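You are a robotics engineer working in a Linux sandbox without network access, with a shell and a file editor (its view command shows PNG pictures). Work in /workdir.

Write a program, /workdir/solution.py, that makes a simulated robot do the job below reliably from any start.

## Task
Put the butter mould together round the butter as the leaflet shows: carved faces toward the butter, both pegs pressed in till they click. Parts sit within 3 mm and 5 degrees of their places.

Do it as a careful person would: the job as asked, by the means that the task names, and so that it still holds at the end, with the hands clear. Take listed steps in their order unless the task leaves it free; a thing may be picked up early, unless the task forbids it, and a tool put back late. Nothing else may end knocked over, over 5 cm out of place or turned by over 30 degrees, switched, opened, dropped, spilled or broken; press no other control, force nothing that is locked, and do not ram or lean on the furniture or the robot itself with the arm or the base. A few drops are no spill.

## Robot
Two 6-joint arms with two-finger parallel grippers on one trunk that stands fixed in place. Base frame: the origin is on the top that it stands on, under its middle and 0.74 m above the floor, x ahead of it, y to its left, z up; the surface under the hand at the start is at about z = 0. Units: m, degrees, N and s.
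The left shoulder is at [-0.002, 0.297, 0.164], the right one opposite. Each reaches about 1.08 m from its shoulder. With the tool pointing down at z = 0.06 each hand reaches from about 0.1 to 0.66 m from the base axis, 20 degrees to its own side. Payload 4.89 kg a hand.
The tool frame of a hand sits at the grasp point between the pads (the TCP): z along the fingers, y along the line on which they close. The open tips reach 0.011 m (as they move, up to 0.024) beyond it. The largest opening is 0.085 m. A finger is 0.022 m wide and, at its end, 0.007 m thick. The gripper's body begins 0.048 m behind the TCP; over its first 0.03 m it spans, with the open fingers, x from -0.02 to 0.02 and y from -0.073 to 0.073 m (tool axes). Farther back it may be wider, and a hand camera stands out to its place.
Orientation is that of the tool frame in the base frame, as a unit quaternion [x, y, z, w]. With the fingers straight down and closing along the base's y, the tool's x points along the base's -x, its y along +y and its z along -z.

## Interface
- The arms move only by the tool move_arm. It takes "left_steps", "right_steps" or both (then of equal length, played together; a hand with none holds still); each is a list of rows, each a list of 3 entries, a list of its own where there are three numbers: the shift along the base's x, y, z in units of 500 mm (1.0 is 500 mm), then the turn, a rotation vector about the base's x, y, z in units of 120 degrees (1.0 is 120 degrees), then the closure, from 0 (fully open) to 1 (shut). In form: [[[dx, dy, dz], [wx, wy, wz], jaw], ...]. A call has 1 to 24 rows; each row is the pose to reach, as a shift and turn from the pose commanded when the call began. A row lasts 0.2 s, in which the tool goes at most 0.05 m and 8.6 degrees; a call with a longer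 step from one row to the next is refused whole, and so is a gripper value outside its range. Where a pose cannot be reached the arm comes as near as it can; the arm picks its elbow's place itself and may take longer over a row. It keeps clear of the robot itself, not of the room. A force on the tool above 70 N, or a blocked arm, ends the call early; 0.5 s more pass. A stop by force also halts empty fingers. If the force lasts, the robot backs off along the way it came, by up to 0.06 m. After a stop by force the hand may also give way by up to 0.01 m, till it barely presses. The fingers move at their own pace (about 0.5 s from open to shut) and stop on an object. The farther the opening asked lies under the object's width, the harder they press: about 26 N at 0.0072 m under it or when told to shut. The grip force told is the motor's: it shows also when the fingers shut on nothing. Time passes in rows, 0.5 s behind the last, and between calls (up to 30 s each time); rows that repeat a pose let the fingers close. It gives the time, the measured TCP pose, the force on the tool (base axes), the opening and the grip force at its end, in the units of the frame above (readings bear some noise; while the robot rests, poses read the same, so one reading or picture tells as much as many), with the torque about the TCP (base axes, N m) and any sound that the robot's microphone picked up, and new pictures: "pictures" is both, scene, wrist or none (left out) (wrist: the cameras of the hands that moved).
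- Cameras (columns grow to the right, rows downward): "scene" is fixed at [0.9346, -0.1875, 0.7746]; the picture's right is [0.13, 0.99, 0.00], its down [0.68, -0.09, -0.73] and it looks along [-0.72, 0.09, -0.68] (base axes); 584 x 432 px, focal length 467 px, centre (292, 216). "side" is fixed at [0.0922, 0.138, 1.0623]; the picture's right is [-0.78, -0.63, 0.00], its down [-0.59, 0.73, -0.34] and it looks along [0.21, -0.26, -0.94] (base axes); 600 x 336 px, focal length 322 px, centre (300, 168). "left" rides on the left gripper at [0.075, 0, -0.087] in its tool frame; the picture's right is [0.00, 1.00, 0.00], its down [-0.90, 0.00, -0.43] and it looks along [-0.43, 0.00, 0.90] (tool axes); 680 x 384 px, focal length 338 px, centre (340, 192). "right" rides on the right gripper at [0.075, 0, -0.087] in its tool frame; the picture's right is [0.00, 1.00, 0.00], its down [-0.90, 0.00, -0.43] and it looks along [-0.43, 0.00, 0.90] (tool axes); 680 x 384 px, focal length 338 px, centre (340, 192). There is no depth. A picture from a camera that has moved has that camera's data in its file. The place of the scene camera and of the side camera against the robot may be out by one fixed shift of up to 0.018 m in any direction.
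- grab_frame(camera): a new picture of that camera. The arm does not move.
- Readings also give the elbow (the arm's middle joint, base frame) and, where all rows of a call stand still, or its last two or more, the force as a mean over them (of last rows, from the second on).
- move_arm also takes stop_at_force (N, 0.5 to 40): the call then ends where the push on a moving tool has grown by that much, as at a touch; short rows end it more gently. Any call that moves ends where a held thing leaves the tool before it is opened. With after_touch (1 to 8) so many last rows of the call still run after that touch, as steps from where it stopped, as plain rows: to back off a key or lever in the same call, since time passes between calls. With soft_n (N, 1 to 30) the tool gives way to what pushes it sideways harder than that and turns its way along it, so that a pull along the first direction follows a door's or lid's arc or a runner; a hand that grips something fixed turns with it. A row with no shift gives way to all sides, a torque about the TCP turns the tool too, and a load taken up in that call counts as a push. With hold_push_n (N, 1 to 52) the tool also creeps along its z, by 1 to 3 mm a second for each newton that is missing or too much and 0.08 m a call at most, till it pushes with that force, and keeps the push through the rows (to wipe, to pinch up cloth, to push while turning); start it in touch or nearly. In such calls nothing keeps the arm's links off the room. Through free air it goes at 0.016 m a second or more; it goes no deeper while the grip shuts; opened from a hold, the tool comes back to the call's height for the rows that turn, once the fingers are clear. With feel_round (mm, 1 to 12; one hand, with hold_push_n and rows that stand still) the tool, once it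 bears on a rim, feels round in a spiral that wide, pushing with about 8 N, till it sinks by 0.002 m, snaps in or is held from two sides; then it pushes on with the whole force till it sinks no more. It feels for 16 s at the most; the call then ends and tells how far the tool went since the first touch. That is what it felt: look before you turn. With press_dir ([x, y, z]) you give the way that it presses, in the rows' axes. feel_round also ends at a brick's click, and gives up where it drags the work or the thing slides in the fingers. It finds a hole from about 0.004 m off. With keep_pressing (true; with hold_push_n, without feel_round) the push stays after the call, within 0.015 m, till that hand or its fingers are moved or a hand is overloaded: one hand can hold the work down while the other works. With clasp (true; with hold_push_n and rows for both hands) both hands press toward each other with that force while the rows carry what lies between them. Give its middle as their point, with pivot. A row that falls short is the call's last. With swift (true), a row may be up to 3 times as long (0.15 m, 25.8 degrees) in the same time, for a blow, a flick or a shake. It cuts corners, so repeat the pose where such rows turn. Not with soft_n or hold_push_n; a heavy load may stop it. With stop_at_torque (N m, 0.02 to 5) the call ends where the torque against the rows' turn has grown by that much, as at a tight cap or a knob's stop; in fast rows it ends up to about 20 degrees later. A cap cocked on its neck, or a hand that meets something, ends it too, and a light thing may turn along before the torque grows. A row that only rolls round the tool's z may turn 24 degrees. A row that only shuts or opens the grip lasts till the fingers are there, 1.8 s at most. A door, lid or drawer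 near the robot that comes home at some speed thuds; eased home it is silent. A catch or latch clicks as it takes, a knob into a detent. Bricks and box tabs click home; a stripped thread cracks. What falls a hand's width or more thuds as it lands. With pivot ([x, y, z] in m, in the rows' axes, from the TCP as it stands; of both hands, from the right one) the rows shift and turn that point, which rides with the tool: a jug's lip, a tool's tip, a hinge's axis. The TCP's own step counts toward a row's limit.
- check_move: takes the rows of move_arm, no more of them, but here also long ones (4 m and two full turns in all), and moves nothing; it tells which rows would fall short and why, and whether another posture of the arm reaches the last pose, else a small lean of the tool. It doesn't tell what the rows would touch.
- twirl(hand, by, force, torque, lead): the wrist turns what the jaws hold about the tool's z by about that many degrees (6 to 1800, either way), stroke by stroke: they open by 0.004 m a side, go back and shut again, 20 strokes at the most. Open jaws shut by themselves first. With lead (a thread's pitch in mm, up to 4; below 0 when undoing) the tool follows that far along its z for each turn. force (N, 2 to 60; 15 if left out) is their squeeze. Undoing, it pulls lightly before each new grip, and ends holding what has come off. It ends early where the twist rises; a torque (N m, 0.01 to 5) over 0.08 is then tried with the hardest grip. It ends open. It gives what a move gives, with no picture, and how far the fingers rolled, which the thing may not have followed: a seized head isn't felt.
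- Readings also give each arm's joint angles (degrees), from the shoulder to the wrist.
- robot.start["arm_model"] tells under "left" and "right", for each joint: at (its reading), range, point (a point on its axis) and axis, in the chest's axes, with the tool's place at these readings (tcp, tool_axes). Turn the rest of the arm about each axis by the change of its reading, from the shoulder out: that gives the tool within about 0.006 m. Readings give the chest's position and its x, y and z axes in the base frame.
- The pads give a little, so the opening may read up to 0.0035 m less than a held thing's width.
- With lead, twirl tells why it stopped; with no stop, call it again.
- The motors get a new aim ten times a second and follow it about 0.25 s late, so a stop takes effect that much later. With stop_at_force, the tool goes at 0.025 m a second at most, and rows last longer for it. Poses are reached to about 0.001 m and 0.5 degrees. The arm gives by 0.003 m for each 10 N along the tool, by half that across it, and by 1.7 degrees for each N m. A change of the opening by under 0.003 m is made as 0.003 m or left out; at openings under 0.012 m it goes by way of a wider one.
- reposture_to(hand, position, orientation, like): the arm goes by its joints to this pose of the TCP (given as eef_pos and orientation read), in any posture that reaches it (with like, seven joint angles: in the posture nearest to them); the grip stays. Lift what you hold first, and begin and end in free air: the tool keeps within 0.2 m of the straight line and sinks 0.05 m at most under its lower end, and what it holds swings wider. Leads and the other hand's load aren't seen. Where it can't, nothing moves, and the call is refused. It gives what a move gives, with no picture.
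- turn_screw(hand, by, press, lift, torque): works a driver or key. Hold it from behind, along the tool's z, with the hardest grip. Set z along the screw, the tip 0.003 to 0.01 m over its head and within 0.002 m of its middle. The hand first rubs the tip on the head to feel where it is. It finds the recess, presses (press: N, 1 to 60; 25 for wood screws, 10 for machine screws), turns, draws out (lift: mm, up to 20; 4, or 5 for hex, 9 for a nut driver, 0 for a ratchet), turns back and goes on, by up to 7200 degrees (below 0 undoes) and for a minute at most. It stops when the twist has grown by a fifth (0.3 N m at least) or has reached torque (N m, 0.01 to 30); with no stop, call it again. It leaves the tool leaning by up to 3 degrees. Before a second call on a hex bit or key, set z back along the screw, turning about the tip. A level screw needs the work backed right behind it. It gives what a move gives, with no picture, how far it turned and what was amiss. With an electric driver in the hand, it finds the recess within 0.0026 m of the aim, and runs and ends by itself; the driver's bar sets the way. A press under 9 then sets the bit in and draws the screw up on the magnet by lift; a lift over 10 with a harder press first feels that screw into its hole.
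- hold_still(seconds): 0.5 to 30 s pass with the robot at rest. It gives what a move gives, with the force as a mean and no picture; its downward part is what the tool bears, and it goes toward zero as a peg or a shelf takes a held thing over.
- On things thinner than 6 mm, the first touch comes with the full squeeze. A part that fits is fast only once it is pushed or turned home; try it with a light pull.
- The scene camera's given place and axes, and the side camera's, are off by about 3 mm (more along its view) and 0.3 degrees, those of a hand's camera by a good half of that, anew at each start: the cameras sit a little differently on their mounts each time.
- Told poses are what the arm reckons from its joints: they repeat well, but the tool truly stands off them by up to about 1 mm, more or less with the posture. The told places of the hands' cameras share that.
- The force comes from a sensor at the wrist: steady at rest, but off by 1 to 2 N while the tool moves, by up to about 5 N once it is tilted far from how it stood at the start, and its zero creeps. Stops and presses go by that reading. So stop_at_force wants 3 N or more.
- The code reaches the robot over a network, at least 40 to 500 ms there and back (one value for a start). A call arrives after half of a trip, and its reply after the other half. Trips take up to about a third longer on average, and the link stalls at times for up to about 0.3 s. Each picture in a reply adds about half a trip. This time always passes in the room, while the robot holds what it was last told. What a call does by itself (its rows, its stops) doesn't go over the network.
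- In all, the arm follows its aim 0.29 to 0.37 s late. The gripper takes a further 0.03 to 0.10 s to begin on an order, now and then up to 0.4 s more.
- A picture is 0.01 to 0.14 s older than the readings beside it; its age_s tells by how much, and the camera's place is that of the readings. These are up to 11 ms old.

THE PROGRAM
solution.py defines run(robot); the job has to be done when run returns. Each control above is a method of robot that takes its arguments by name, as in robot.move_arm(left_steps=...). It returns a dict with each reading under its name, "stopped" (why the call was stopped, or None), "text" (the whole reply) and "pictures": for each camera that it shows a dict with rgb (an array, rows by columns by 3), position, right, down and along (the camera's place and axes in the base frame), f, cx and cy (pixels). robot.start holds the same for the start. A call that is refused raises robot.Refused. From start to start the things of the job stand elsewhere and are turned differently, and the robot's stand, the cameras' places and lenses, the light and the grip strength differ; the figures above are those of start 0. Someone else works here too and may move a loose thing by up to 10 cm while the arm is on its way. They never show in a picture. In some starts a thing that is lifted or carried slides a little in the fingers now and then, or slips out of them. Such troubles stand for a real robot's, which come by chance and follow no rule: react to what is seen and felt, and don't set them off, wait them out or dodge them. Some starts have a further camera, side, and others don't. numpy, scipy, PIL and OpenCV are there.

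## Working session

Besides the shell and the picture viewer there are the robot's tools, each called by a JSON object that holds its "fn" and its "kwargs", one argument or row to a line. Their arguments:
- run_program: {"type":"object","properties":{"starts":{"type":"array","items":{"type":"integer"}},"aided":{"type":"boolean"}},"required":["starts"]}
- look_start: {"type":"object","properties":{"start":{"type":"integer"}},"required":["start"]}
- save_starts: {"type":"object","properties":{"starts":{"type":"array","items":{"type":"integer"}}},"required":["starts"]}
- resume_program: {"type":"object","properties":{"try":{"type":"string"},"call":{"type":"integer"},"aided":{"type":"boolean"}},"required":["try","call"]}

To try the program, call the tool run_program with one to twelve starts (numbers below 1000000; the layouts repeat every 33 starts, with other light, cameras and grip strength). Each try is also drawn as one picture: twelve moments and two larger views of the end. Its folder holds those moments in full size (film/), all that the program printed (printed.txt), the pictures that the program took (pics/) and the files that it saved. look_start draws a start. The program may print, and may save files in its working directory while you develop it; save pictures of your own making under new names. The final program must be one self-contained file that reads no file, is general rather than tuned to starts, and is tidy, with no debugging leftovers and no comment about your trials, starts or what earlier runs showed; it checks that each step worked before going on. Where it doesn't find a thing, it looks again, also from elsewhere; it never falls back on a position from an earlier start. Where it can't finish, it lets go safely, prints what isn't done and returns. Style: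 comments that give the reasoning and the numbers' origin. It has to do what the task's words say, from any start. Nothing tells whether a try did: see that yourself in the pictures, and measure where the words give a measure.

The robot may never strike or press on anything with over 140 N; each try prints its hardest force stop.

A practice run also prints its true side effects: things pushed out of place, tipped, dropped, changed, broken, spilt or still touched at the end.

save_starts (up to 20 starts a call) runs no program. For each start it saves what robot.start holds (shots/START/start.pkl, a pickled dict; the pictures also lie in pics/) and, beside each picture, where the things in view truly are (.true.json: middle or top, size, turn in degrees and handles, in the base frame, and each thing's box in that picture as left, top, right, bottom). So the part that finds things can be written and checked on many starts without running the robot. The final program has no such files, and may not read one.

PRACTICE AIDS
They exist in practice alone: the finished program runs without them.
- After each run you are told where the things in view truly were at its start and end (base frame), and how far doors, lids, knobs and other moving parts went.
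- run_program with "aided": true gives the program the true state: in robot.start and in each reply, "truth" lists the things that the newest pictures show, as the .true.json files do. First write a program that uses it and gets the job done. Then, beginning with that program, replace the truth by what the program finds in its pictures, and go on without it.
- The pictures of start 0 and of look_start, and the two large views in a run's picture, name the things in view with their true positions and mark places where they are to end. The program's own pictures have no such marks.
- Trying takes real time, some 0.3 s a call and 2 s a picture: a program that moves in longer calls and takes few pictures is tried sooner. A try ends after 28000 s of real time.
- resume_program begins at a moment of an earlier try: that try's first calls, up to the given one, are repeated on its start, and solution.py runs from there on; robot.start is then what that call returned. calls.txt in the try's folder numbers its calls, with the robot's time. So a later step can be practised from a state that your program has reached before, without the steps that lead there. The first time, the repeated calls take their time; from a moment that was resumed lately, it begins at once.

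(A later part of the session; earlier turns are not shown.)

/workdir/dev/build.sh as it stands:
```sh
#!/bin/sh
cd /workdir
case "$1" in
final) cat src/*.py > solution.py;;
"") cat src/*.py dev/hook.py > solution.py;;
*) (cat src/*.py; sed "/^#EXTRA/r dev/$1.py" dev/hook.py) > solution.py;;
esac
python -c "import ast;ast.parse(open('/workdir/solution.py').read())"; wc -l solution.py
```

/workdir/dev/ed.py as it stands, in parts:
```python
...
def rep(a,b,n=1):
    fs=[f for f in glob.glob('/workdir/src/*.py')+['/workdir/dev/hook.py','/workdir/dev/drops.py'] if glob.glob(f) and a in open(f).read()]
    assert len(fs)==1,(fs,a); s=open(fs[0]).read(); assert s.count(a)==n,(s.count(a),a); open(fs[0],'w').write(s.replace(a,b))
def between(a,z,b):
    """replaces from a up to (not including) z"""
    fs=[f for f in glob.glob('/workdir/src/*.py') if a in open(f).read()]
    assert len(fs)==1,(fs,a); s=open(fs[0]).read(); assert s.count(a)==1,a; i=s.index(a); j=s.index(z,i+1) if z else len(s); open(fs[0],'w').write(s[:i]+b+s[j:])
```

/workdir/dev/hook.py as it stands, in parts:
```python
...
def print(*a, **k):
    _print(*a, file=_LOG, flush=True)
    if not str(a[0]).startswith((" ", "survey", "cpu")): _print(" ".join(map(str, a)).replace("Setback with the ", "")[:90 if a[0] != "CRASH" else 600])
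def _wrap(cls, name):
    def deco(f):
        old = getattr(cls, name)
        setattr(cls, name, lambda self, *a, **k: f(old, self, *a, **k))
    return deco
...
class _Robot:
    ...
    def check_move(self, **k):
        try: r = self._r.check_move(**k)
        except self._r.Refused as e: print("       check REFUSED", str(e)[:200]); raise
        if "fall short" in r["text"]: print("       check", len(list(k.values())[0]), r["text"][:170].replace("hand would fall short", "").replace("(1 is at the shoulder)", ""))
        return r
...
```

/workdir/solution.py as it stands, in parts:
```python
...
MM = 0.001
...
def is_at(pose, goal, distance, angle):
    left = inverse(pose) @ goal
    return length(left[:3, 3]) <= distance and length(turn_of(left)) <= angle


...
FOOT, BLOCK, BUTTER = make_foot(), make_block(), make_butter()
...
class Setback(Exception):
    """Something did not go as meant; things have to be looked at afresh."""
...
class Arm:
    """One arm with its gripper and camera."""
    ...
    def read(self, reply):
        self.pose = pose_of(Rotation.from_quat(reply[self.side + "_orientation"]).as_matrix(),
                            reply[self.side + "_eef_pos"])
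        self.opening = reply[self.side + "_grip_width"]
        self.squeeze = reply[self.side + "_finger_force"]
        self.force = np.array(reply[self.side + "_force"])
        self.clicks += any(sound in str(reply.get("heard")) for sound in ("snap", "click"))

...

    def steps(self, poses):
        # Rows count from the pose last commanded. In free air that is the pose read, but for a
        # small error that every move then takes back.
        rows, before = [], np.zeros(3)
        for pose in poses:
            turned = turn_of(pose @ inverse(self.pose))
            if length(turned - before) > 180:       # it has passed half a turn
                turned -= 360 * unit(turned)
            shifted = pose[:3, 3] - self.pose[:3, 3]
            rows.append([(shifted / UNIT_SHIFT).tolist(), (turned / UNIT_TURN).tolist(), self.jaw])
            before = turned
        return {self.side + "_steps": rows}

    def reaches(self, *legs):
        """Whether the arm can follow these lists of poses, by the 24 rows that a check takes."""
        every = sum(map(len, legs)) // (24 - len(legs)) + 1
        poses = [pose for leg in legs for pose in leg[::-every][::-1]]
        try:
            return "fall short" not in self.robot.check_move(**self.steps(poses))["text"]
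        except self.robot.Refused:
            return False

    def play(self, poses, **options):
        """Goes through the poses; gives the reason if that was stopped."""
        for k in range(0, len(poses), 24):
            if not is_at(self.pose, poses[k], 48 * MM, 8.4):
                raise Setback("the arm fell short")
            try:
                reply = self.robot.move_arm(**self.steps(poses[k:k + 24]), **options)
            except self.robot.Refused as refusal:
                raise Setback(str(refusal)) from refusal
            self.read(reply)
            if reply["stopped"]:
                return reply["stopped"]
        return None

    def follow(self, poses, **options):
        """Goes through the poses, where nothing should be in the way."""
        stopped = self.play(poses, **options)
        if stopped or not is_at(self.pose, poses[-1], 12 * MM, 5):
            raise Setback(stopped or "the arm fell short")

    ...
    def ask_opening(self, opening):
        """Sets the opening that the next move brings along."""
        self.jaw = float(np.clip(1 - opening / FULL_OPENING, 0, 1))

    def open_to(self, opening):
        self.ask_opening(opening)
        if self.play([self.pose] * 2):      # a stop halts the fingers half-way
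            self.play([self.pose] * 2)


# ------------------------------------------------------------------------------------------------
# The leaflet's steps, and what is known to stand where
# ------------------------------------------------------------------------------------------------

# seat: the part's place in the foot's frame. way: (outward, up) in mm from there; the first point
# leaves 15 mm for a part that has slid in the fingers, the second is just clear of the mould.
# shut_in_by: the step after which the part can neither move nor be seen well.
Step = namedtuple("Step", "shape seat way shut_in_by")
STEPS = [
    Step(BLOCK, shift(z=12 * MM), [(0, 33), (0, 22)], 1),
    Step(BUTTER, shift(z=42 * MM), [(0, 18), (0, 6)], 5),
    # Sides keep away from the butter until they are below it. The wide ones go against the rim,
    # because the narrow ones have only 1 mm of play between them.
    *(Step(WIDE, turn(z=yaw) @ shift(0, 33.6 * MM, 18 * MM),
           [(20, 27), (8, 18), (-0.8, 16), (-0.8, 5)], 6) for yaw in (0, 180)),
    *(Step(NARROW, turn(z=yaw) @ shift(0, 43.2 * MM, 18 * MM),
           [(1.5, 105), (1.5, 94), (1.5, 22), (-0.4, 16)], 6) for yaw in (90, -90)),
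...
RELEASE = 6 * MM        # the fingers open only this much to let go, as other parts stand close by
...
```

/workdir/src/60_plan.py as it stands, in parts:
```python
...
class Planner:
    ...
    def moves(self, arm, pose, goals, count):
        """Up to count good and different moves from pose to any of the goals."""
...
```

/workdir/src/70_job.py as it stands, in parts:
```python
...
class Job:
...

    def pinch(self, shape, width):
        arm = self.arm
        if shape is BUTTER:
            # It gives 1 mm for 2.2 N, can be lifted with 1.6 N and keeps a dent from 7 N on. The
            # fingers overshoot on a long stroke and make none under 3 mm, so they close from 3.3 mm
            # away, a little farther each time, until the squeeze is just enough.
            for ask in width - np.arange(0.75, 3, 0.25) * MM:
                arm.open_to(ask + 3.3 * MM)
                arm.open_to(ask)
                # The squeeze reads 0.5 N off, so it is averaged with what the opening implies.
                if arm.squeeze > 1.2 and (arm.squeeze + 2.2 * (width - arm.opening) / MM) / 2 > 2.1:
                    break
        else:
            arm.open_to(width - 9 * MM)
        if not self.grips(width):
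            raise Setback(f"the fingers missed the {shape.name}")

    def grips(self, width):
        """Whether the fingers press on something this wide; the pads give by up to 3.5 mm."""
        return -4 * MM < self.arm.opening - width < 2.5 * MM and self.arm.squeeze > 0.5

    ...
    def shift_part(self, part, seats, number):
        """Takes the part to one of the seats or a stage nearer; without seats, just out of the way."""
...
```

View /tmp/a.png

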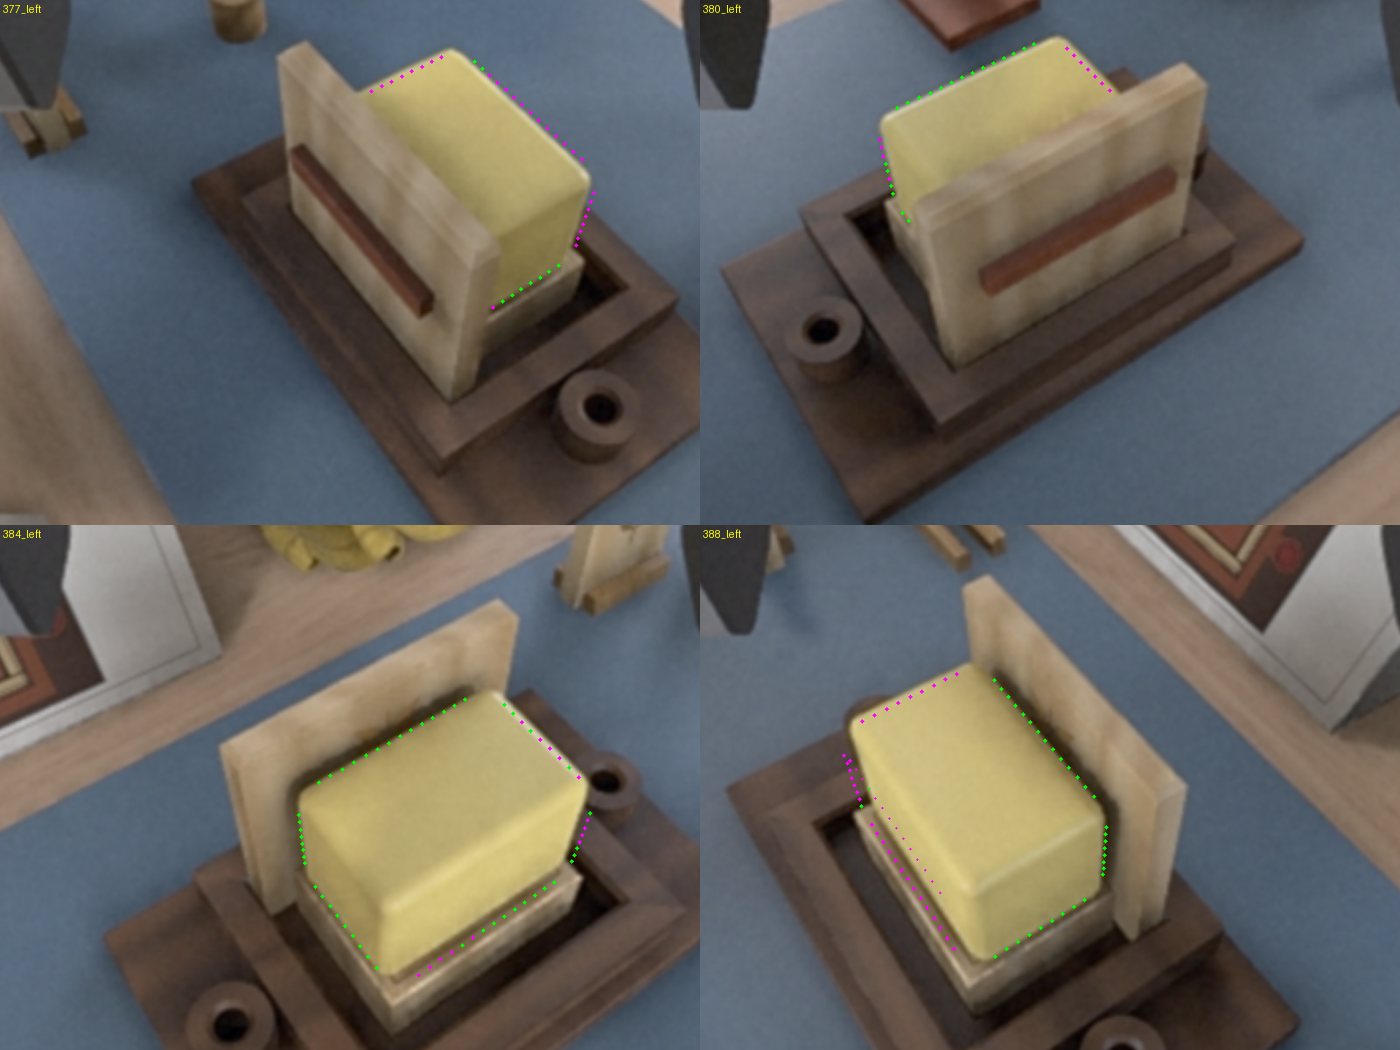

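```bash
cd /workdir; cat dev/ed.py; python - <<'E'
import sys; sys.path.insert(0,'/workdir/dev')
from ed import *
rep('''    def play(self, poses, **options):
        """Goes through the poses; gives the reason if that was stopped."""
        for k in range(0, len(poses), 24):
            if not is_at(self.pose, poses[k], 48 * MM, 8.4):
                raise Setback("the arm fell short")
            try:
                reply = self.robot.move_arm(**self.steps(poses[k:k + 24]), **options)
            except self.robot.Refused as refusal:
                raise Setback(str(refusal)) from refusal
            self.read(reply)
            if reply["stopped"]:
                return reply["stopped"]
        return None
''','''    def send(self, rows, **options):
        try:
            reply = self.robot.move_arm(**{self.side + "_steps": rows}, **options)
        except self.robot.Refused as refusal:
            raise Setback(str(refusal)) from refusal
        self.read(reply)
        return reply["stopped"]

    def play(self, poses, **options):
        """Goes through the poses; gives the reason if that was stopped."""
        for k in range(0, len(poses), 24):
            if not is_at(self.pose, poses[k], 48 * MM, 8.4):
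                raise Setback("the arm fell short")
            if stopped := self.send(self.rows(poses[k:k + 24]), **options):
                return stopped
        return None
''')
rep('    def steps(self, poses):','    def rows(self, poses):')
rep('''            before = turned
        return {self.side + "_steps": rows}
''','''            before = turned
        return rows
''')
rep('''        poses = [pose for leg in legs for pose in leg[::-every][::-1]]
        try:
            return "fall short" not in self.robot.check_move(**self.steps(poses))["text"]
''','''        rows = self.rows([pose for leg in legs for pose in leg[::-every][::-1]])
        try:
            return "fall short" not in self.robot.check_move(**{self.side + "_steps": rows})["text"]
''')
rep('''        if self.play([self.pose] * 2):      # a stop halts the fingers half-way
            self.play([self.pose] * 2)
''','''        if self.play([self.pose] * 2):      # a stop halts the fingers half-way
            self.play([self.pose] * 2)

    def close_softly(self, opening):
        """Closes toward this opening by the fingers' spring alone, and gives the squeeze."""
        # They overshoot on a long stroke and make none under 3 mm.
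        for stroke in (6.6 * MM, 3.3 * MM):
            self.open_to(opening + stroke)
        self.ask_opening(opening)
        rows = self.rows([self.pose])
        # Held up 0.6 mm short of what is asked, they would drive on with 20 N. So the order is
        # taken back by 1 mm at once, which is too little for them to follow.
        self.ask_opening(opening + 1 * MM)
        self.send(rows + self.rows([self.pose] * 2))
        squeezes = []
        for _ in range(4):                  # a single reading is 0.4 N off
            self.play([self.pose])
            squeezes.append(self.squeeze)
        return np.mean(squeezes)
''')
between('''    def pinch(self, shape, width):
''','''    def grips(self, width):''','''    def pinch(self, shape, width):
        if shape is BUTTER:
            # It lifts from about 1 N on. It keeps a dent from 7 N on, which the jolt of closing can
            # reach when the squeeze left is only 2.5 N. Butter and fingers give 1 mm for each newton.
            depth = 1.7 * MM
            while (squeeze := self.arm.close_softly(width - depth)) < 1.5:
                depth += (1.7 - squeeze) * 0.5 * MM
                if depth > 5 * MM:
                    raise Setback("the fingers missed the butter")
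        else:
            self.arm.open_to(width - 9 * MM)
        if not self.grips(width):
            raise Setback(f"the fingers missed the {shape.name}")

''')
E
grep -n "def pinch(" -A24 src/70_job.py; grep -n "\.steps(" src/*.py dev/hook.py dev/drops.py
cat > dev/pinchlab.py <<'E'

class Done(Exception): pass
_pinch = Job.pinch; LOG = []; STOPS = []
_cs = Arm.close_softly
def cs(self, o):
    r = _cs(self, o); LOG.append((o / MM, self.opening / MM, r)); return r
Arm.close_softly = cs
_send = Arm.send
def send(self, *a, **k):
    r = _send(self, *a, **k)
    if r and LOG: STOPS.append(len(LOG))
    return r
Arm.send = send
def pinch(self, shape, width):
    if shape is not BUTTER: return _pinch(self, shape, width)
    ends = []
    for k in range(40):
        _pinch(self, shape, width); ends.append(LOG[-1])
    ends = np.array(ends); np.set_printoptions(precision=1, suppress=True)
    print(self.arm.side, width, "strokes", len(LOG), "stops", STOPS, "aim", ends[:, 0].min().round(1), "opening by 5", ends[:, 1].reshape(-1, 5).mean(1), "F", np.percentile(ends[:, 2], [0, 50, 100]), "minF", np.min(LOG, 0)[2].round(1))
    self.arm.open_to(width + RELEASE)
    raise Done
Job.pinch = pinch
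_run = run
def run(robot):
    try: _run(robot)
    except Done: pass
E
cat src/*.py dev/pinchlab.py > solution.py
```

```text
import glob
def rep(a,b,n=1):
    fs=[f for f in glob.glob('/workdir/src/*.py')+['/workdir/dev/hook.py','/workdir/dev/drops.py'] if glob.glob(f) and a in open(f).read()]
    assert len(fs)==1,(fs,a); s=open(fs[0]).read(); assert s.count(a)==n,(s.count(a),a); open(fs[0],'w').write(s.replace(a,b))
def between(a,z,b):
    """replaces from a up to (not including) z"""
    fs=[f for f in glob.glob('/workdir/src/*.py') if a in open(f).read()]
    assert len(fs)==1,(fs,a); s=open(fs[0]).read(); assert s.count(a)==1,a; i=s.index(a); j=s.index(z,i+1) if z else len(s); open(fs[0],'w').write(s[:i]+b+s[j:])
191:    def pinch(self, shape, width):
192-        if shape is BUTTER:
193-            # It lifts from about 1 N on. It keeps a dent from 7 N on, which the jolt of closing can
194-            # reach when the squeeze left is only 2.5 N. Butter and fingers give 1 mm for each newton.
195-            depth = 1.7 * MM
196-            while (squeeze := self.arm.close_softly(width - depth)) < 1.5:
197-                depth += (1.7 - squeeze) * 0.5 * MM
198-                if depth > 5 * MM:
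199-                    raise Setback("the fingers missed the butter")
200-        else:
201-            self.arm.open_to(width - 9 * MM)
202-        if not self.grips(width):
203-            raise Setback(f"the fingers missed the {shape.name}")
204-
205-    def grips(self, width):
206-        """Whether the fingers press on something this wide; the pads give by up to 3.5 mm."""
207-        return -4 * MM < self.arm.opening - width < 2.5 * MM and self.arm.squeeze > 0.5
208-
209-    def let_go(self, opening):
210-        self.arm.open_to(opening)
211-        self.hold = None
212-        self.arm.move(self.arm.pose @ BACK_OFF, 6 * MM)
213-
214-    def tool_at(self, goal, load, point):
215-        out, up = np.multiply(point, MM)
dev/drops.py:13:        part = (poses + poses[-1:])[max(0, n - 4):n + 1]; rows = self.steps(part)
```

```bash
cd /workdir; sed -n 10,20p dev/drops.py; sed -i 's/rows = self.steps(part)/rows = {self.side + "_steps": self.rows(part)}/' dev/drops.py
```

```text
    if _sys._getframe(2).f_code.co_name in ("put", "carry") and _RNG[0].random() < _DROP.pop(_JOB.open_steps()[0], 0):
        n = int(_RNG[0].choice([i + 1 for i, p in enumerate(poses) if length((p - poses[0])[:2, 3]) > 5 * MM] or [1])); print("  DROP",  _JOB.hold.load.shape.name, n, len(poses), poses[n - 1][:3, 3] / MM)
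        if n > 4: old(self, poses[:n - 4])
        part = (poses + poses[-1:])[max(0, n - 4):n + 1]; rows = self.steps(part)
        self.ask_opening(_JOB.hold.width + 16 * MM); list(rows.values())[0][-1][2] = self.jaw
        self.read(self.robot.move_arm(**rows)); raise Setback("DROP")
    old(self, poses, **k)
@_wrap(Job, "open_steps")
def _(old, self): return [k for k in old(self) if k not in _SKIP]
@_wrap(Job, "work")
def _(old, self):
```

{"fn": "run_program", "kwargs": {
  "starts": [123,73,81,29],
  "aided": true
}}

```text
start 123: the program ran to its end; ended at 785 s after 677 calls; force stops 0; side effects: none; picture: runs/036_start123/film.png
truly, at the start (base frame, m): carved rosette block middle [0.186, -0.207, 0.027], turned 147.0 degrees; cold butter pat middle [0.174, -0.308, 0.035], turned 36.0 degrees; wide mould side middle [0.448, 0.065, 0.057], turned -90.0 degrees; wide mould side middle [0.363, 0.125, 0.057], turned -90.0 degrees; narrow mould side middle [0.448, -0.315, 0.057], turned -90.0 degrees; narrow mould side middle [0.448, -0.415, 0.057], turned -90.0 degrees; mould hoop middle [0.207, 0.099, 0.02], turned 3.0 degrees; butter plunger middle [0.192, -0.069, 0.044], turned 2.0 degrees; locking peg middle [0.34, -0.315, 0.064], turned -90.0 degrees; locking peg middle [0.34, -0.415, 0.064], turned -90.0 degrees; butter mould leaflet middle [0.618, 0.064, 0.133], turned -92.0 degrees; folded green t-shirt middle [0.595, -0.62, 0.031], turned 91.0 degrees; yellow t-shirt middle [0.608, -0.295, 0.032], its own corners (two of the hem, then the upper outer ends) [[0.547, -0.298, 0.002], [0.601, -0.292, 0.001], [0.642, -0.396, 0.001], [0.558, -0.217, 0.001]], the middle of its top edge [0.691, -0.304, 0.003], 19% lying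 open; folded blue t-shirt middle [0.585, -0.624, 0.01], turned 89.0 degrees; butter mould foot middle [0.35, -0.135, 0.027], turned -90.0 degrees; blue dairy board middle [0.32, -0.135, 0.018], turned -90.0 degrees
truly, at the end (base frame, m): carved rosette block middle [0.35, -0.135, 0.039], turned 90.0 degrees; cold butter pat middle [0.174, -0.307, 0.035], turned 36.0 degrees; wide mould side middle [0.448, 0.065, 0.057], turned -90.0 degrees; wide mould side middle [0.363, 0.125, 0.057], turned -90.0 degrees; narrow mould side middle [0.448, -0.315, 0.057], turned -90.0 degrees; narrow mould side middle [0.448, -0.415, 0.057], turned -90.0 degrees; mould hoop middle [0.207, 0.099, 0.02], turned 3.0 degrees; butter plunger middle [0.192, -0.069, 0.044], turned 2.0 degrees; locking peg middle [0.34, -0.315, 0.064], turned -90.0 degrees; locking peg middle [0.34, -0.415, 0.064], turned -90.0 degrees; blue dairy board middle [0.32, -0.135, 0.018], turned -90.0 degrees; butter mould foot middle [0.35, -0.135, 0.027], turned -90.0 degrees; yellow t-shirt middle [0.608, -0.295, 0.032], its own corners (two of the hem, then the upper outer ends) [[0.547, -0.298, 0.002], [0.601, -0.292, 0.001], [0.642, -0.396, 0.001], [0.558, -0.217, 0.001]], the middle of its top edge [0.691, -0.304, 0.003], 19% lying open
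left 0.052000000000000005 strokes 86 stops [] aim 49.7 opening by 5 [50.8 51.  50.9 50.8 51.2 51.  50.8 51.2] F [1.5 1.7 2.3] minF 0.7

start 73: the program ran to its end; ended at 1205 s after 744 calls; force stops 0; side effects: none; picture: runs/036_start73/film.png
truly, at the start (base frame, m): carved rosette block middle [0.171, -0.239, 0.027], turned -70.0 degrees; cold butter pat middle [0.275, -0.449, 0.035], turned 117.0 degrees; wide mould side middle [0.448, 0.065, 0.057], turned -90.0 degrees; wide mould side middle [0.363, 0.125, 0.057], turned -90.0 degrees; narrow mould side middle [0.448, -0.315, 0.057], turned -90.0 degrees; narrow mould side middle [0.448, -0.415, 0.057], turned -90.0 degrees; mould hoop middle [0.203, 0.147, 0.02], turned 105.0 degrees; butter plunger middle [0.232, -0.061, 0.044], turned 169.0 degrees; locking peg middle [0.34, -0.315, 0.064], turned -90.0 degrees; locking peg middle [0.34, -0.415, 0.064], turned -90.0 degrees; butter mould leaflet middle [0.625, 0.101, 0.133], turned -93.0 degrees; folded green t-shirt middle [0.595, -0.62, 0.031], turned 91.0 degrees; folded blue t-shirt middle [0.585, -0.624, 0.01], turned 89.0 degrees; yellow t-shirt middle [0.608, -0.295, 0.032], its own corners (two of the hem, then the upper outer ends) [[0.547, -0.298, 0.002], [0.601, -0.292, 0.001], [0.642, -0.396, 0.001], [0.558, -0.217, 0.001]], the middle of its top edge [0.691, -0.304, 0.003], 19% lying open; butter mould foot middle [0.35, -0.135, 0.027], turned -90.0 degrees; blue dairy board middle [0.32, -0.135, 0.018], turned -90.0 degrees
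truly, at the end (base frame, m): carved rosette block middle [0.35, -0.135, 0.039], turned -90.0 degrees; cold butter pat middle [0.274, -0.449, 0.035], turned 117.0 degrees; wide mould side middle [0.448, 0.065, 0.057], turned -90.0 degrees; wide mould side middle [0.363, 0.125, 0.057], turned -90.0 degrees; narrow mould side middle [0.448, -0.315, 0.057], turned -90.0 degrees; narrow mould side middle [0.448, -0.415, 0.057], turned -90.0 degrees; mould hoop middle [0.203, 0.147, 0.02], turned 105.0 degrees; butter plunger middle [0.232, -0.061, 0.044], turned 169.0 degrees; locking peg middle [0.34, -0.315, 0.064], turned -90.0 degrees; locking peg middle [0.34, -0.415, 0.064], turned -90.0 degrees; blue dairy board middle [0.32, -0.135, 0.018], turned -90.0 degrees; butter mould foot middle [0.35, -0.135, 0.027], turned -90.0 degrees; folded green t-shirt middle [0.595, -0.62, 0.031], turned 91.0 degrees; folded blue t-shirt middle [0.585, -0.624, 0.01], turned 89.0 degrees; yellow t-shirt middle [0.608, -0.295, 0.032], its own corners (two of the hem, then the upper outer ends) [[0.547, -0.298, 0.002], [0.601, -0.292, 0.001], [0.642, -0.396, 0.001], [0.558, -0.217, 0.001]], the middle of its top edge [0.691, -0.304, 0.003], 19% lying open
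right 0.07200000000000001 strokes 95 stops [] aim 69.4 opening by 5 [70.6 70.6 70.6 70.7 70.7 70.6 70.6 70.6] F [1.5 1.8 2.3] minF 0.5

start 81: the program ran to its end; ended at 931 s after 684 calls; force stops 0; side effects: none; picture: runs/036_start81/film.png
truly, at the start (base frame, m): carved rosette block middle [0.21, -0.215, 0.027], turned -90.0 degrees; cold butter pat middle [0.216, -0.319, 0.035], turned -90.0 degrees; wide mould side middle [0.448, 0.065, 0.057], turned -90.0 degrees; wide mould side middle [0.363, 0.125, 0.057], turned -90.0 degrees; narrow mould side middle [0.448, -0.315, 0.057], turned -90.0 degrees; narrow mould side middle [0.448, -0.415, 0.057], turned -90.0 degrees; mould hoop middle [0.185, 0.127, 0.02], turned 112.0 degrees; butter plunger middle [0.162, -0.058, 0.044], turned -73.0 degrees; locking peg middle [0.34, -0.315, 0.064], turned -90.0 degrees; locking peg middle [0.34, -0.415, 0.064], turned -90.0 degrees; butter mould leaflet middle [0.613, 0.018, 0.133], turned -87.0 degrees; butter mould foot middle [0.35, -0.135, 0.027], turned -90.0 degrees; blue dairy board middle [0.32, -0.135, 0.018], turned -90.0 degrees; yellow t-shirt middle [0.608, -0.295, 0.032], its own corners (two of the hem, then the upper outer ends) [[0.547, -0.298, 0.002], [0.601, -0.293, 0.001], [0.642, -0.396, 0.001], [0.558, -0.217, 0.001]], the middle of its top edge [0.691, -0.304, 0.003], 19% lying open; folded green t-shirt middle [0.595, -0.62, 0.031], turned 91.0 degrees; folded blue t-shirt middle [0.585, -0.624, 0.01], turned 89.0 degrees
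truly, at the end (base frame, m): carved rosette block middle [0.35, -0.135, 0.039], turned -90.0 degrees; cold butter pat middle [0.216, -0.318, 0.035], turned -90.0 degrees; wide mould side middle [0.448, 0.065, 0.057], turned -90.0 degrees; wide mould side middle [0.363, 0.125, 0.057], turned -90.0 degrees; narrow mould side middle [0.448, -0.315, 0.057], turned -90.0 degrees; narrow mould side middle [0.448, -0.415, 0.057], turned -90.0 degrees; mould hoop middle [0.185, 0.127, 0.02], turned 112.0 degrees; butter plunger middle [0.162, -0.058, 0.044], turned -73.0 degrees; locking peg middle [0.34, -0.315, 0.064], turned -90.0 degrees; locking peg middle [0.34, -0.415, 0.064], turned -90.0 degrees; blue dairy board middle [0.32, -0.135, 0.018], turned -90.0 degrees; butter mould foot middle [0.35, -0.135, 0.027], turned -90.0 degrees; yellow t-shirt middle [0.608, -0.295, 0.032], its own corners (two of the hem, then the upper outer ends) [[0.547, -0.298, 0.002], [0.601, -0.293, 0.001], [0.642, -0.396, 0.001], [0.558, -0.217, 0.001]], the middle of its top edge [0.691, -0.304, 0.003], 19% lying open
left 0.052000000000000005 strokes 87 stops [] aim 49.7 opening by 5 [50.9 50.8 50.8 50.8 50.8 50.8 50.8 50.9] F [1.5 1.7 2.2] minF 0.6

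start 29: the program ran to its end; ended at 957 s after 621 calls; force stops 0; side effects: none; picture: runs/036_start29/film.png
truly, at the start (base frame, m): carved rosette block middle [0.207, -0.183, 0.027], turned 77.0 degrees; cold butter pat middle [0.192, -0.288, 0.035], turned 104.0 degrees; wide mould side middle [0.448, 0.115, 0.057], turned -90.0 degrees; wide mould side middle [0.363, 0.175, 0.057], turned -90.0 degrees; narrow mould side middle [0.448, -0.265, 0.057], turned -90.0 degrees; narrow mould side middle [0.448, -0.365, 0.057], turned -90.0 degrees; mould hoop middle [0.207, 0.142, 0.02], turned -34.0 degrees; butter plunger middle [0.183, -0.018, 0.044], turned -146.0 degrees; locking peg middle [0.34, -0.265, 0.064], turned -90.0 degrees; locking peg middle [0.34, -0.365, 0.064], turned -90.0 degrees; butter mould leaflet middle [0.622, 0.163, 0.133], turned -93.0 degrees; yellow t-shirt middle [0.608, -0.245, 0.032], its own corners (two of the hem, then the upper outer ends) [[0.547, -0.248, 0.002], [0.601, -0.242, 0.001], [0.642, -0.346, 0.001], [0.558, -0.167, 0.001]], the middle of its top edge [0.691, -0.254, 0.003], 19% lying open; folded green t-shirt middle [0.595, -0.57, 0.031], turned 91.0 degrees; folded blue t-shirt middle [0.585, -0.574, 0.01], turned 89.0 degrees; butter mould foot middle [0.35, -0.085, 0.027], turned -90.0 degrees; blue dairy board middle [0.32, -0.085, 0.018], turned -90.0 degrees
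truly, at the end (base frame, m): carved rosette block middle [0.351, -0.085, 0.039], turned 90.0 degrees; cold butter pat middle [0.191, -0.287, 0.035], turned 104.0 degrees; wide mould side middle [0.448, 0.115, 0.057], turned -90.0 degrees; wide mould side middle [0.363, 0.175, 0.057], turned -90.0 degrees; narrow mould side middle [0.448, -0.265, 0.057], turned -90.0 degrees; narrow mould side middle [0.448, -0.365, 0.057], turned -90.0 degrees; mould hoop middle [0.207, 0.142, 0.02], turned -34.0 degrees; butter plunger middle [0.183, -0.018, 0.044], turned -146.0 degrees; locking peg middle [0.34, -0.265, 0.064], turned -90.0 degrees; locking peg middle [0.34, -0.365, 0.064], turned -90.0 degrees; blue dairy board middle [0.32, -0.085, 0.018], turned -90.0 degrees; butter mould foot middle [0.35, -0.085, 0.027], turned -90.0 degrees; yellow t-shirt middle [0.608, -0.245, 0.032], its own corners (two of the hem, then the upper outer ends) [[0.547, -0.248, 0.002], [0.601, -0.242, 0.001], [0.642, -0.346, 0.001], [0.558, -0.167, 0.001]], the middle of its top edge [0.691, -0.254, 0.003], 19% lying open
left 0.052000000000000005 strokes 78 stops [] aim 49.6 opening by 5 [51.1 51.1 51.1 51.1 51.1 51.  51.  51. ] F [1.5 1.7 2.1] minF 0.6
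```

```bash
cd /workdir
python - <<'E'
import glob,re,collections
c=collections.Counter()
for f in glob.glob('/workdir/runs/02[2-6]*/log.txt'):
    for m in re.finditer(r'grip ([\d.]+) -> ([\d.]+) F([\d.]+)',open(f).read()):
        if 53.4<float(m[1])<58.1: c[m[3]]+=1
print(sorted(c.items()))
import sys; sys.path.insert(0,'/workdir/dev')
from ed import *
rep("and self.arm.squeeze > 0.5","and self.arm.squeeze > 0.25")
E
cat > dev/carry.py <<'E'
_LEFT = [3]
@_wrap(Job, "open_steps")
def _(old, self):
    steps = [k for k in old(self) if k < 2]
    return steps or ([2] if _LEFT[0] else [])
@_wrap(Job, "advance")
def _(old, self, number):
    if number < 2: return old(self, number)
    _LEFT[0] -= 1; self.moves.clear()
    self.shift_part(self.scene.seated[1], [], 1)
@_wrap(Arm, "close_softly")
def _(old, self, w):
    r = old(self, w); print(f"       soft {w/MM:.1f} -> {self.opening/MM:.1f} F{r:.1f}"); return r
E
dev/build.sh carry
```

```text
[('0.0', 124), ('0.1', 120), ('0.2', 17), ('0.6', 1)]
2110 solution.py
```

{"fn": "run_program", "kwargs": {
  "starts": [19,28,30,7,123,21],
  "aided": true
}}

```text
start 19: the program ran to its end; ended at 687 s after 457 calls; force stops 0; side effects: none; picture: runs/037_start19/film.png
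truly, at the start (base frame, m): carved rosette block middle [0.26, -0.291, 0.027], turned 107.0 degrees; cold butter pat middle [0.15, -0.311, 0.033], turned 144.0 degrees; wide mould side middle [0.448, 0.065, 0.057], turned -90.0 degrees; wide mould side middle [0.363, 0.125, 0.057], turned -90.0 degrees; narrow mould side middle [0.448, -0.315, 0.057], turned -90.0 degrees; narrow mould side middle [0.448, -0.415, 0.057], turned -90.0 degrees; mould hoop middle [0.182, 0.084, 0.02], turned -124.0 degrees; butter plunger middle [0.148, -0.074, 0.041], turned 166.0 degrees; locking peg middle [0.34, -0.315, 0.064], turned -90.0 degrees; locking peg middle [0.34, -0.415, 0.064], turned -90.0 degrees; butter mould leaflet middle [0.611, 0.081, 0.133], turned -86.0 degrees; yellow t-shirt middle [0.608, -0.295, 0.032], its own corners (two of the hem, then the upper outer ends) [[0.547, -0.298, 0.002], [0.601, -0.292, 0.001], [0.642, -0.396, 0.001], [0.558, -0.217, 0.001]], the middle of its top edge [0.691, -0.304, 0.003], 19% lying open; folded green t-shirt middle [0.595, -0.62, 0.031], turned 91.0 degrees; folded blue t-shirt middle [0.585, -0.624, 0.01], turned 89.0 degrees; butter mould foot middle [0.35, -0.135, 0.027], turned -90.0 degrees
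truly, at the end (base frame, m): carved rosette block middle [0.349, -0.135, 0.039], turned 90.0 degrees; cold butter pat middle [0.35, -0.135, 0.077], turned -90.0 degrees; wide mould side middle [0.448, 0.065, 0.057], turned -90.0 degrees; wide mould side middle [0.363, 0.125, 0.057], turned -90.0 degrees; narrow mould side middle [0.448, -0.315, 0.057], turned -90.0 degrees; narrow mould side middle [0.448, -0.415, 0.057], turned -90.0 degrees; mould hoop middle [0.182, 0.084, 0.02], turned -124.0 degrees; butter plunger middle [0.147, -0.074, 0.041], turned 167.0 degrees; locking peg middle [0.34, -0.315, 0.064], turned -90.0 degrees; locking peg middle [0.34, -0.415, 0.064], turned -90.0 degrees; folded green t-shirt middle [0.595, -0.62, 0.031], turned 91.0 degrees; folded blue t-shirt middle [0.585, -0.624, 0.01], turned 89.0 degrees
butter: the butter has left the hand
butter: the arm fell short
The mould is put together.

start 28: the program ran to its end; ended at 719 s after 378 calls; force stops 0; side effects: none; picture: runs/037_start28/film.png
truly, at the start (base frame, m): carved rosette block middle [0.264, -0.328, 0.027], turned -34.0 degrees; cold butter pat middle [0.297, -0.492, 0.032], turned 103.0 degrees; wide mould side middle [0.448, 0.065, 0.057], turned -90.0 degrees; wide mould side middle [0.363, 0.125, 0.057], turned -90.0 degrees; narrow mould side middle [0.448, -0.315, 0.057], turned -90.0 degrees; narrow mould side middle [0.448, -0.415, 0.057], turned -90.0 degrees; mould hoop middle [0.235, 0.095, 0.02], turned -90.0 degrees; butter plunger middle [0.178, -0.059, 0.044], turned 115.0 degrees; locking peg middle [0.34, -0.315, 0.064], turned -90.0 degrees; locking peg middle [0.34, -0.415, 0.064], turned -90.0 degrees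; butter mould foot middle [0.35, -0.135, 0.027], turned -90.0 degrees; blue dairy board middle [0.32, -0.135, 0.018], turned -90.0 degrees; butter mould leaflet middle [0.613, 0.15, 0.133], turned -93.0 degrees; folded green t-shirt middle [0.595, -0.62, 0.031], turned 91.0 degrees; folded blue t-shirt middle [0.585, -0.624, 0.01], turned 89.0 degrees
truly, at the end (base frame, m): carved rosette block middle [0.35, -0.135, 0.039], turned 90.0 degrees; cold butter pat middle [0.35, -0.135, 0.077], turned -91.0 degrees; wide mould side middle [0.448, 0.065, 0.057], turned -90.0 degrees; wide mould side middle [0.363, 0.125, 0.057], turned -90.0 degrees; narrow mould side middle [0.448, -0.315, 0.057], turned -90.0 degrees; narrow mould side middle [0.448, -0.415, 0.057], turned -90.0 degrees; mould hoop middle [0.235, 0.095, 0.02], turned -90.0 degrees; butter plunger middle [0.178, -0.059, 0.044], turned 115.0 degrees; locking peg middle [0.34, -0.315, 0.064], turned -90.0 degrees; locking peg middle [0.34, -0.415, 0.064], turned -90.0 degrees
rosette block: the rosette block is not where it was seen
The mould is put together.

start 30: the program ran to its end; ended at 565 s after 340 calls; force stops 0; side effects: none; picture: runs/037_start30/film.png
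truly, at the start (base frame, m): carved rosette block middle [0.19, -0.286, 0.027], turned 51.0 degrees; cold butter pat middle [0.334, -0.493, 0.031], turned 28.0 degrees; wide mould side middle [0.448, 0.065, 0.057], turned -90.0 degrees; wide mould side middle [0.363, 0.125, 0.057], turned -90.0 degrees; narrow mould side middle [0.448, -0.315, 0.057], turned -90.0 degrees; narrow mould side middle [0.448, -0.415, 0.057], turned -90.0 degrees; mould hoop middle [0.179, 0.139, 0.02], turned 4.0 degrees; butter plunger middle [0.237, 0.009, 0.044], turned -97.0 degrees; locking peg middle [0.34, -0.315, 0.064], turned -90.0 degrees; locking peg middle [0.34, -0.415, 0.064], turned -90.0 degrees; butter mould leaflet middle [0.63, 0.114, 0.133], turned -88.0 degrees; butter mould foot middle [0.35, -0.135, 0.027], turned -90.0 degrees; blue dairy board middle [0.32, -0.135, 0.018], turned -90.0 degrees; yellow t-shirt middle [0.608, -0.295, 0.032], its own corners (two of the hem, then the upper outer ends) [[0.547, -0.298, 0.002], [0.601, -0.292, 0.001], [0.642, -0.396, 0.001], [0.558, -0.217, 0.001]], the middle of its top edge [0.691, -0.304, 0.003], 19% lying open; folded green t-shirt middle [0.595, -0.62, 0.031], turned 91.0 degrees; folded blue t-shirt middle [0.585, -0.624, 0.01], turned 89.0 degrees
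truly, at the end (base frame, m): carved rosette block middle [0.35, -0.135, 0.039], turned 90.0 degrees; cold butter pat middle [0.35, -0.135, 0.077], turned 91.0 degrees; wide mould side middle [0.448, 0.065, 0.057], turned -90.0 degrees; wide mould side middle [0.363, 0.125, 0.057], turned -90.0 degrees; narrow mould side middle [0.448, -0.315, 0.057], turned -90.0 degrees; narrow mould side middle [0.448, -0.415, 0.057], turned -90.0 degrees; mould hoop middle [0.179, 0.139, 0.02], turned 4.0 degrees; butter plunger middle [0.237, 0.009, 0.044], turned -97.0 degrees; locking peg middle [0.34, -0.315, 0.064], turned -90.0 degrees; locking peg middle [0.34, -0.415, 0.064], turned -90.0 degrees; folded green t-shirt middle [0.595, -0.62, 0.031], turned 91.0 degrees; folded blue t-shirt middle [0.585, -0.624, 0.01], turned 89.0 degrees
The mould is put together.

start 7: the program ran to its end; ended at 518 s after 335 calls; force stops 0; side effects: none; picture: runs/037_start7/film.png
truly, at the start (base frame, m): carved rosette block middle [0.171, -0.239, 0.027], turned -70.0 degrees; cold butter pat middle [0.275, -0.449, 0.035], turned 117.0 degrees; wide mould side middle [0.448, 0.065, 0.057], turned -90.0 degrees; wide mould side middle [0.363, 0.125, 0.057], turned -90.0 degrees; narrow mould side middle [0.448, -0.315, 0.057], turned -90.0 degrees; narrow mould side middle [0.448, -0.415, 0.057], turned -90.0 degrees; mould hoop middle [0.203, 0.147, 0.02], turned 105.0 degrees; butter plunger middle [0.232, -0.061, 0.044], turned 169.0 degrees; locking peg middle [0.34, -0.315, 0.064], turned -90.0 degrees; locking peg middle [0.34, -0.415, 0.064], turned -90.0 degrees; butter mould leaflet middle [0.625, 0.101, 0.133], turned -93.0 degrees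; yellow t-shirt middle [0.608, -0.295, 0.032], its own corners (two of the hem, then the upper outer ends) [[0.547, -0.298, 0.002], [0.601, -0.292, 0.001], [0.642, -0.396, 0.001], [0.558, -0.217, 0.001]], the middle of its top edge [0.691, -0.304, 0.003], 19% lying open; folded green t-shirt middle [0.595, -0.62, 0.031], turned 91.0 degrees; folded blue t-shirt middle [0.585, -0.624, 0.01], turned 89.0 degrees; butter mould foot middle [0.35, -0.135, 0.027], turned -90.0 degrees; blue dairy board middle [0.32, -0.135, 0.018], turned -90.0 degrees
truly, at the end (base frame, m): carved rosette block middle [0.35, -0.135, 0.039], turned -90.0 degrees; cold butter pat middle [0.35, -0.135, 0.077], turned 90.0 degrees; wide mould side middle [0.448, 0.065, 0.057], turned -90.0 degrees; wide mould side middle [0.363, 0.125, 0.057], turned -90.0 degrees; narrow mould side middle [0.448, -0.315, 0.057], turned -90.0 degrees; narrow mould side middle [0.448, -0.415, 0.057], turned -90.0 degrees; mould hoop middle [0.203, 0.147, 0.02], turned 105.0 degrees; butter plunger middle [0.232, -0.061, 0.044], turned 169.0 degrees; locking peg middle [0.34, -0.315, 0.064], turned -90.0 degrees; locking peg middle [0.34, -0.415, 0.064], turned -90.0 degrees; folded green t-shirt middle [0.595, -0.62, 0.031], turned 91.0 degrees; folded blue t-shirt middle [0.585, -0.624, 0.01], turned 89.0 degrees
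The mould is put together.

start 123: the program ran to its end; ended at 540 s after 377 calls; force stops 0; side effects: none; picture: runs/037_start123/film.png
truly, at the start (base frame, m): carved rosette block middle [0.186, -0.207, 0.027], turned 147.0 degrees; cold butter pat middle [0.174, -0.308, 0.035], turned 36.0 degrees; wide mould side middle [0.448, 0.065, 0.057], turned -90.0 degrees; wide mould side middle [0.363, 0.125, 0.057], turned -90.0 degrees; narrow mould side middle [0.448, -0.315, 0.057], turned -90.0 degrees; narrow mould side middle [0.448, -0.415, 0.057], turned -90.0 degrees; mould hoop middle [0.207, 0.099, 0.02], turned 3.0 degrees; butter plunger middle [0.192, -0.069, 0.044], turned 2.0 degrees; locking peg middle [0.34, -0.315, 0.064], turned -90.0 degrees; locking peg middle [0.34, -0.415, 0.064], turned -90.0 degrees; butter mould leaflet middle [0.618, 0.064, 0.133], turned -92.0 degrees; folded green t-shirt middle [0.595, -0.62, 0.031], turned 91.0 degrees; yellow t-shirt middle [0.608, -0.295, 0.032], its own corners (two of the hem, then the upper outer ends) [[0.547, -0.298, 0.002], [0.601, -0.292, 0.001], [0.642, -0.396, 0.001], [0.558, -0.217, 0.001]], the middle of its top edge [0.691, -0.304, 0.003], 19% lying open; folded blue t-shirt middle [0.585, -0.624, 0.01], turned 89.0 degrees; butter mould foot middle [0.35, -0.135, 0.027], turned -90.0 degrees; blue dairy board middle [0.32, -0.135, 0.018], turned -90.0 degrees
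truly, at the end (base frame, m): carved rosette block middle [0.35, -0.135, 0.039], turned 90.0 degrees; cold butter pat middle [0.35, -0.135, 0.077], turned 90.0 degrees; wide mould side middle [0.448, 0.065, 0.057], turned -90.0 degrees; wide mould side middle [0.363, 0.125, 0.057], turned -90.0 degrees; narrow mould side middle [0.448, -0.315, 0.057], turned -90.0 degrees; narrow mould side middle [0.448, -0.415, 0.057], turned -90.0 degrees; mould hoop middle [0.207, 0.099, 0.02], turned 4.0 degrees; butter plunger middle [0.192, -0.069, 0.044], turned 2.0 degrees; locking peg middle [0.34, -0.315, 0.064], turned -90.0 degrees; locking peg middle [0.34, -0.415, 0.064], turned -90.0 degrees; folded green t-shirt middle [0.595, -0.62, 0.031], turned 91.0 degrees; folded blue t-shirt middle [0.585, -0.624, 0.01], turned 89.0 degrees
The mould is put together.

start 21: the program ran to its end; ended at 558 s after 335 calls; force stops 0; side effects: none; picture: runs/037_start21/film.png
truly, at the start (base frame, m): carved rosette block middle [0.175, -0.171, 0.027], turned -176.0 degrees; cold butter pat middle [0.272, -0.396, 0.035], turned -50.0 degrees; wide mould side middle [0.448, 0.065, 0.057], turned -90.0 degrees; wide mould side middle [0.363, 0.125, 0.057], turned -90.0 degrees; narrow mould side middle [0.448, -0.315, 0.057], turned -90.0 degrees; narrow mould side middle [0.448, -0.415, 0.057], turned -90.0 degrees; mould hoop middle [0.164, 0.112, 0.02], turned -116.0 degrees; butter plunger middle [0.211, -0.059, 0.044], turned -135.0 degrees; locking peg middle [0.34, -0.315, 0.064], turned -90.0 degrees; locking peg middle [0.34, -0.415, 0.064], turned -90.0 degrees; butter mould leaflet middle [0.609, 0.065, 0.133], turned -92.0 degrees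; folded green t-shirt middle [0.595, -0.62, 0.031], turned 91.0 degrees; yellow t-shirt middle [0.608, -0.295, 0.032], its own corners (two of the hem, then the upper outer ends) [[0.547, -0.298, 0.002], [0.601, -0.292, 0.001], [0.642, -0.396, 0.001], [0.558, -0.217, 0.001]], the middle of its top edge [0.691, -0.304, 0.003], 19% lying open; folded blue t-shirt middle [0.585, -0.624, 0.01], turned 89.0 degrees; butter mould foot middle [0.35, -0.135, 0.027], turned -90.0 degrees; blue dairy board middle [0.32, -0.135, 0.018], turned -90.0 degrees
truly, at the end (base frame, m): carved rosette block middle [0.351, -0.135, 0.039], turned 90.0 degrees; cold butter pat middle [0.35, -0.135, 0.077], turned -90.0 degrees; wide mould side middle [0.448, 0.065, 0.057], turned -90.0 degrees; wide mould side middle [0.363, 0.125, 0.057], turned -90.0 degrees; narrow mould side middle [0.448, -0.315, 0.057], turned -90.0 degrees; narrow mould side middle [0.448, -0.415, 0.057], turned -90.0 degrees; mould hoop middle [0.164, 0.112, 0.02], turned -116.0 degrees; butter plunger middle [0.211, -0.059, 0.044], turned -134.0 degrees; locking peg middle [0.34, -0.315, 0.064], turned -90.0 degrees; locking peg middle [0.34, -0.415, 0.064], turned -90.0 degrees; folded green t-shirt middle [0.595, -0.62, 0.031], turned 91.0 degrees; folded blue t-shirt middle [0.585, -0.624, 0.01], turned 89.0 degrees
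The mould is put together.
```

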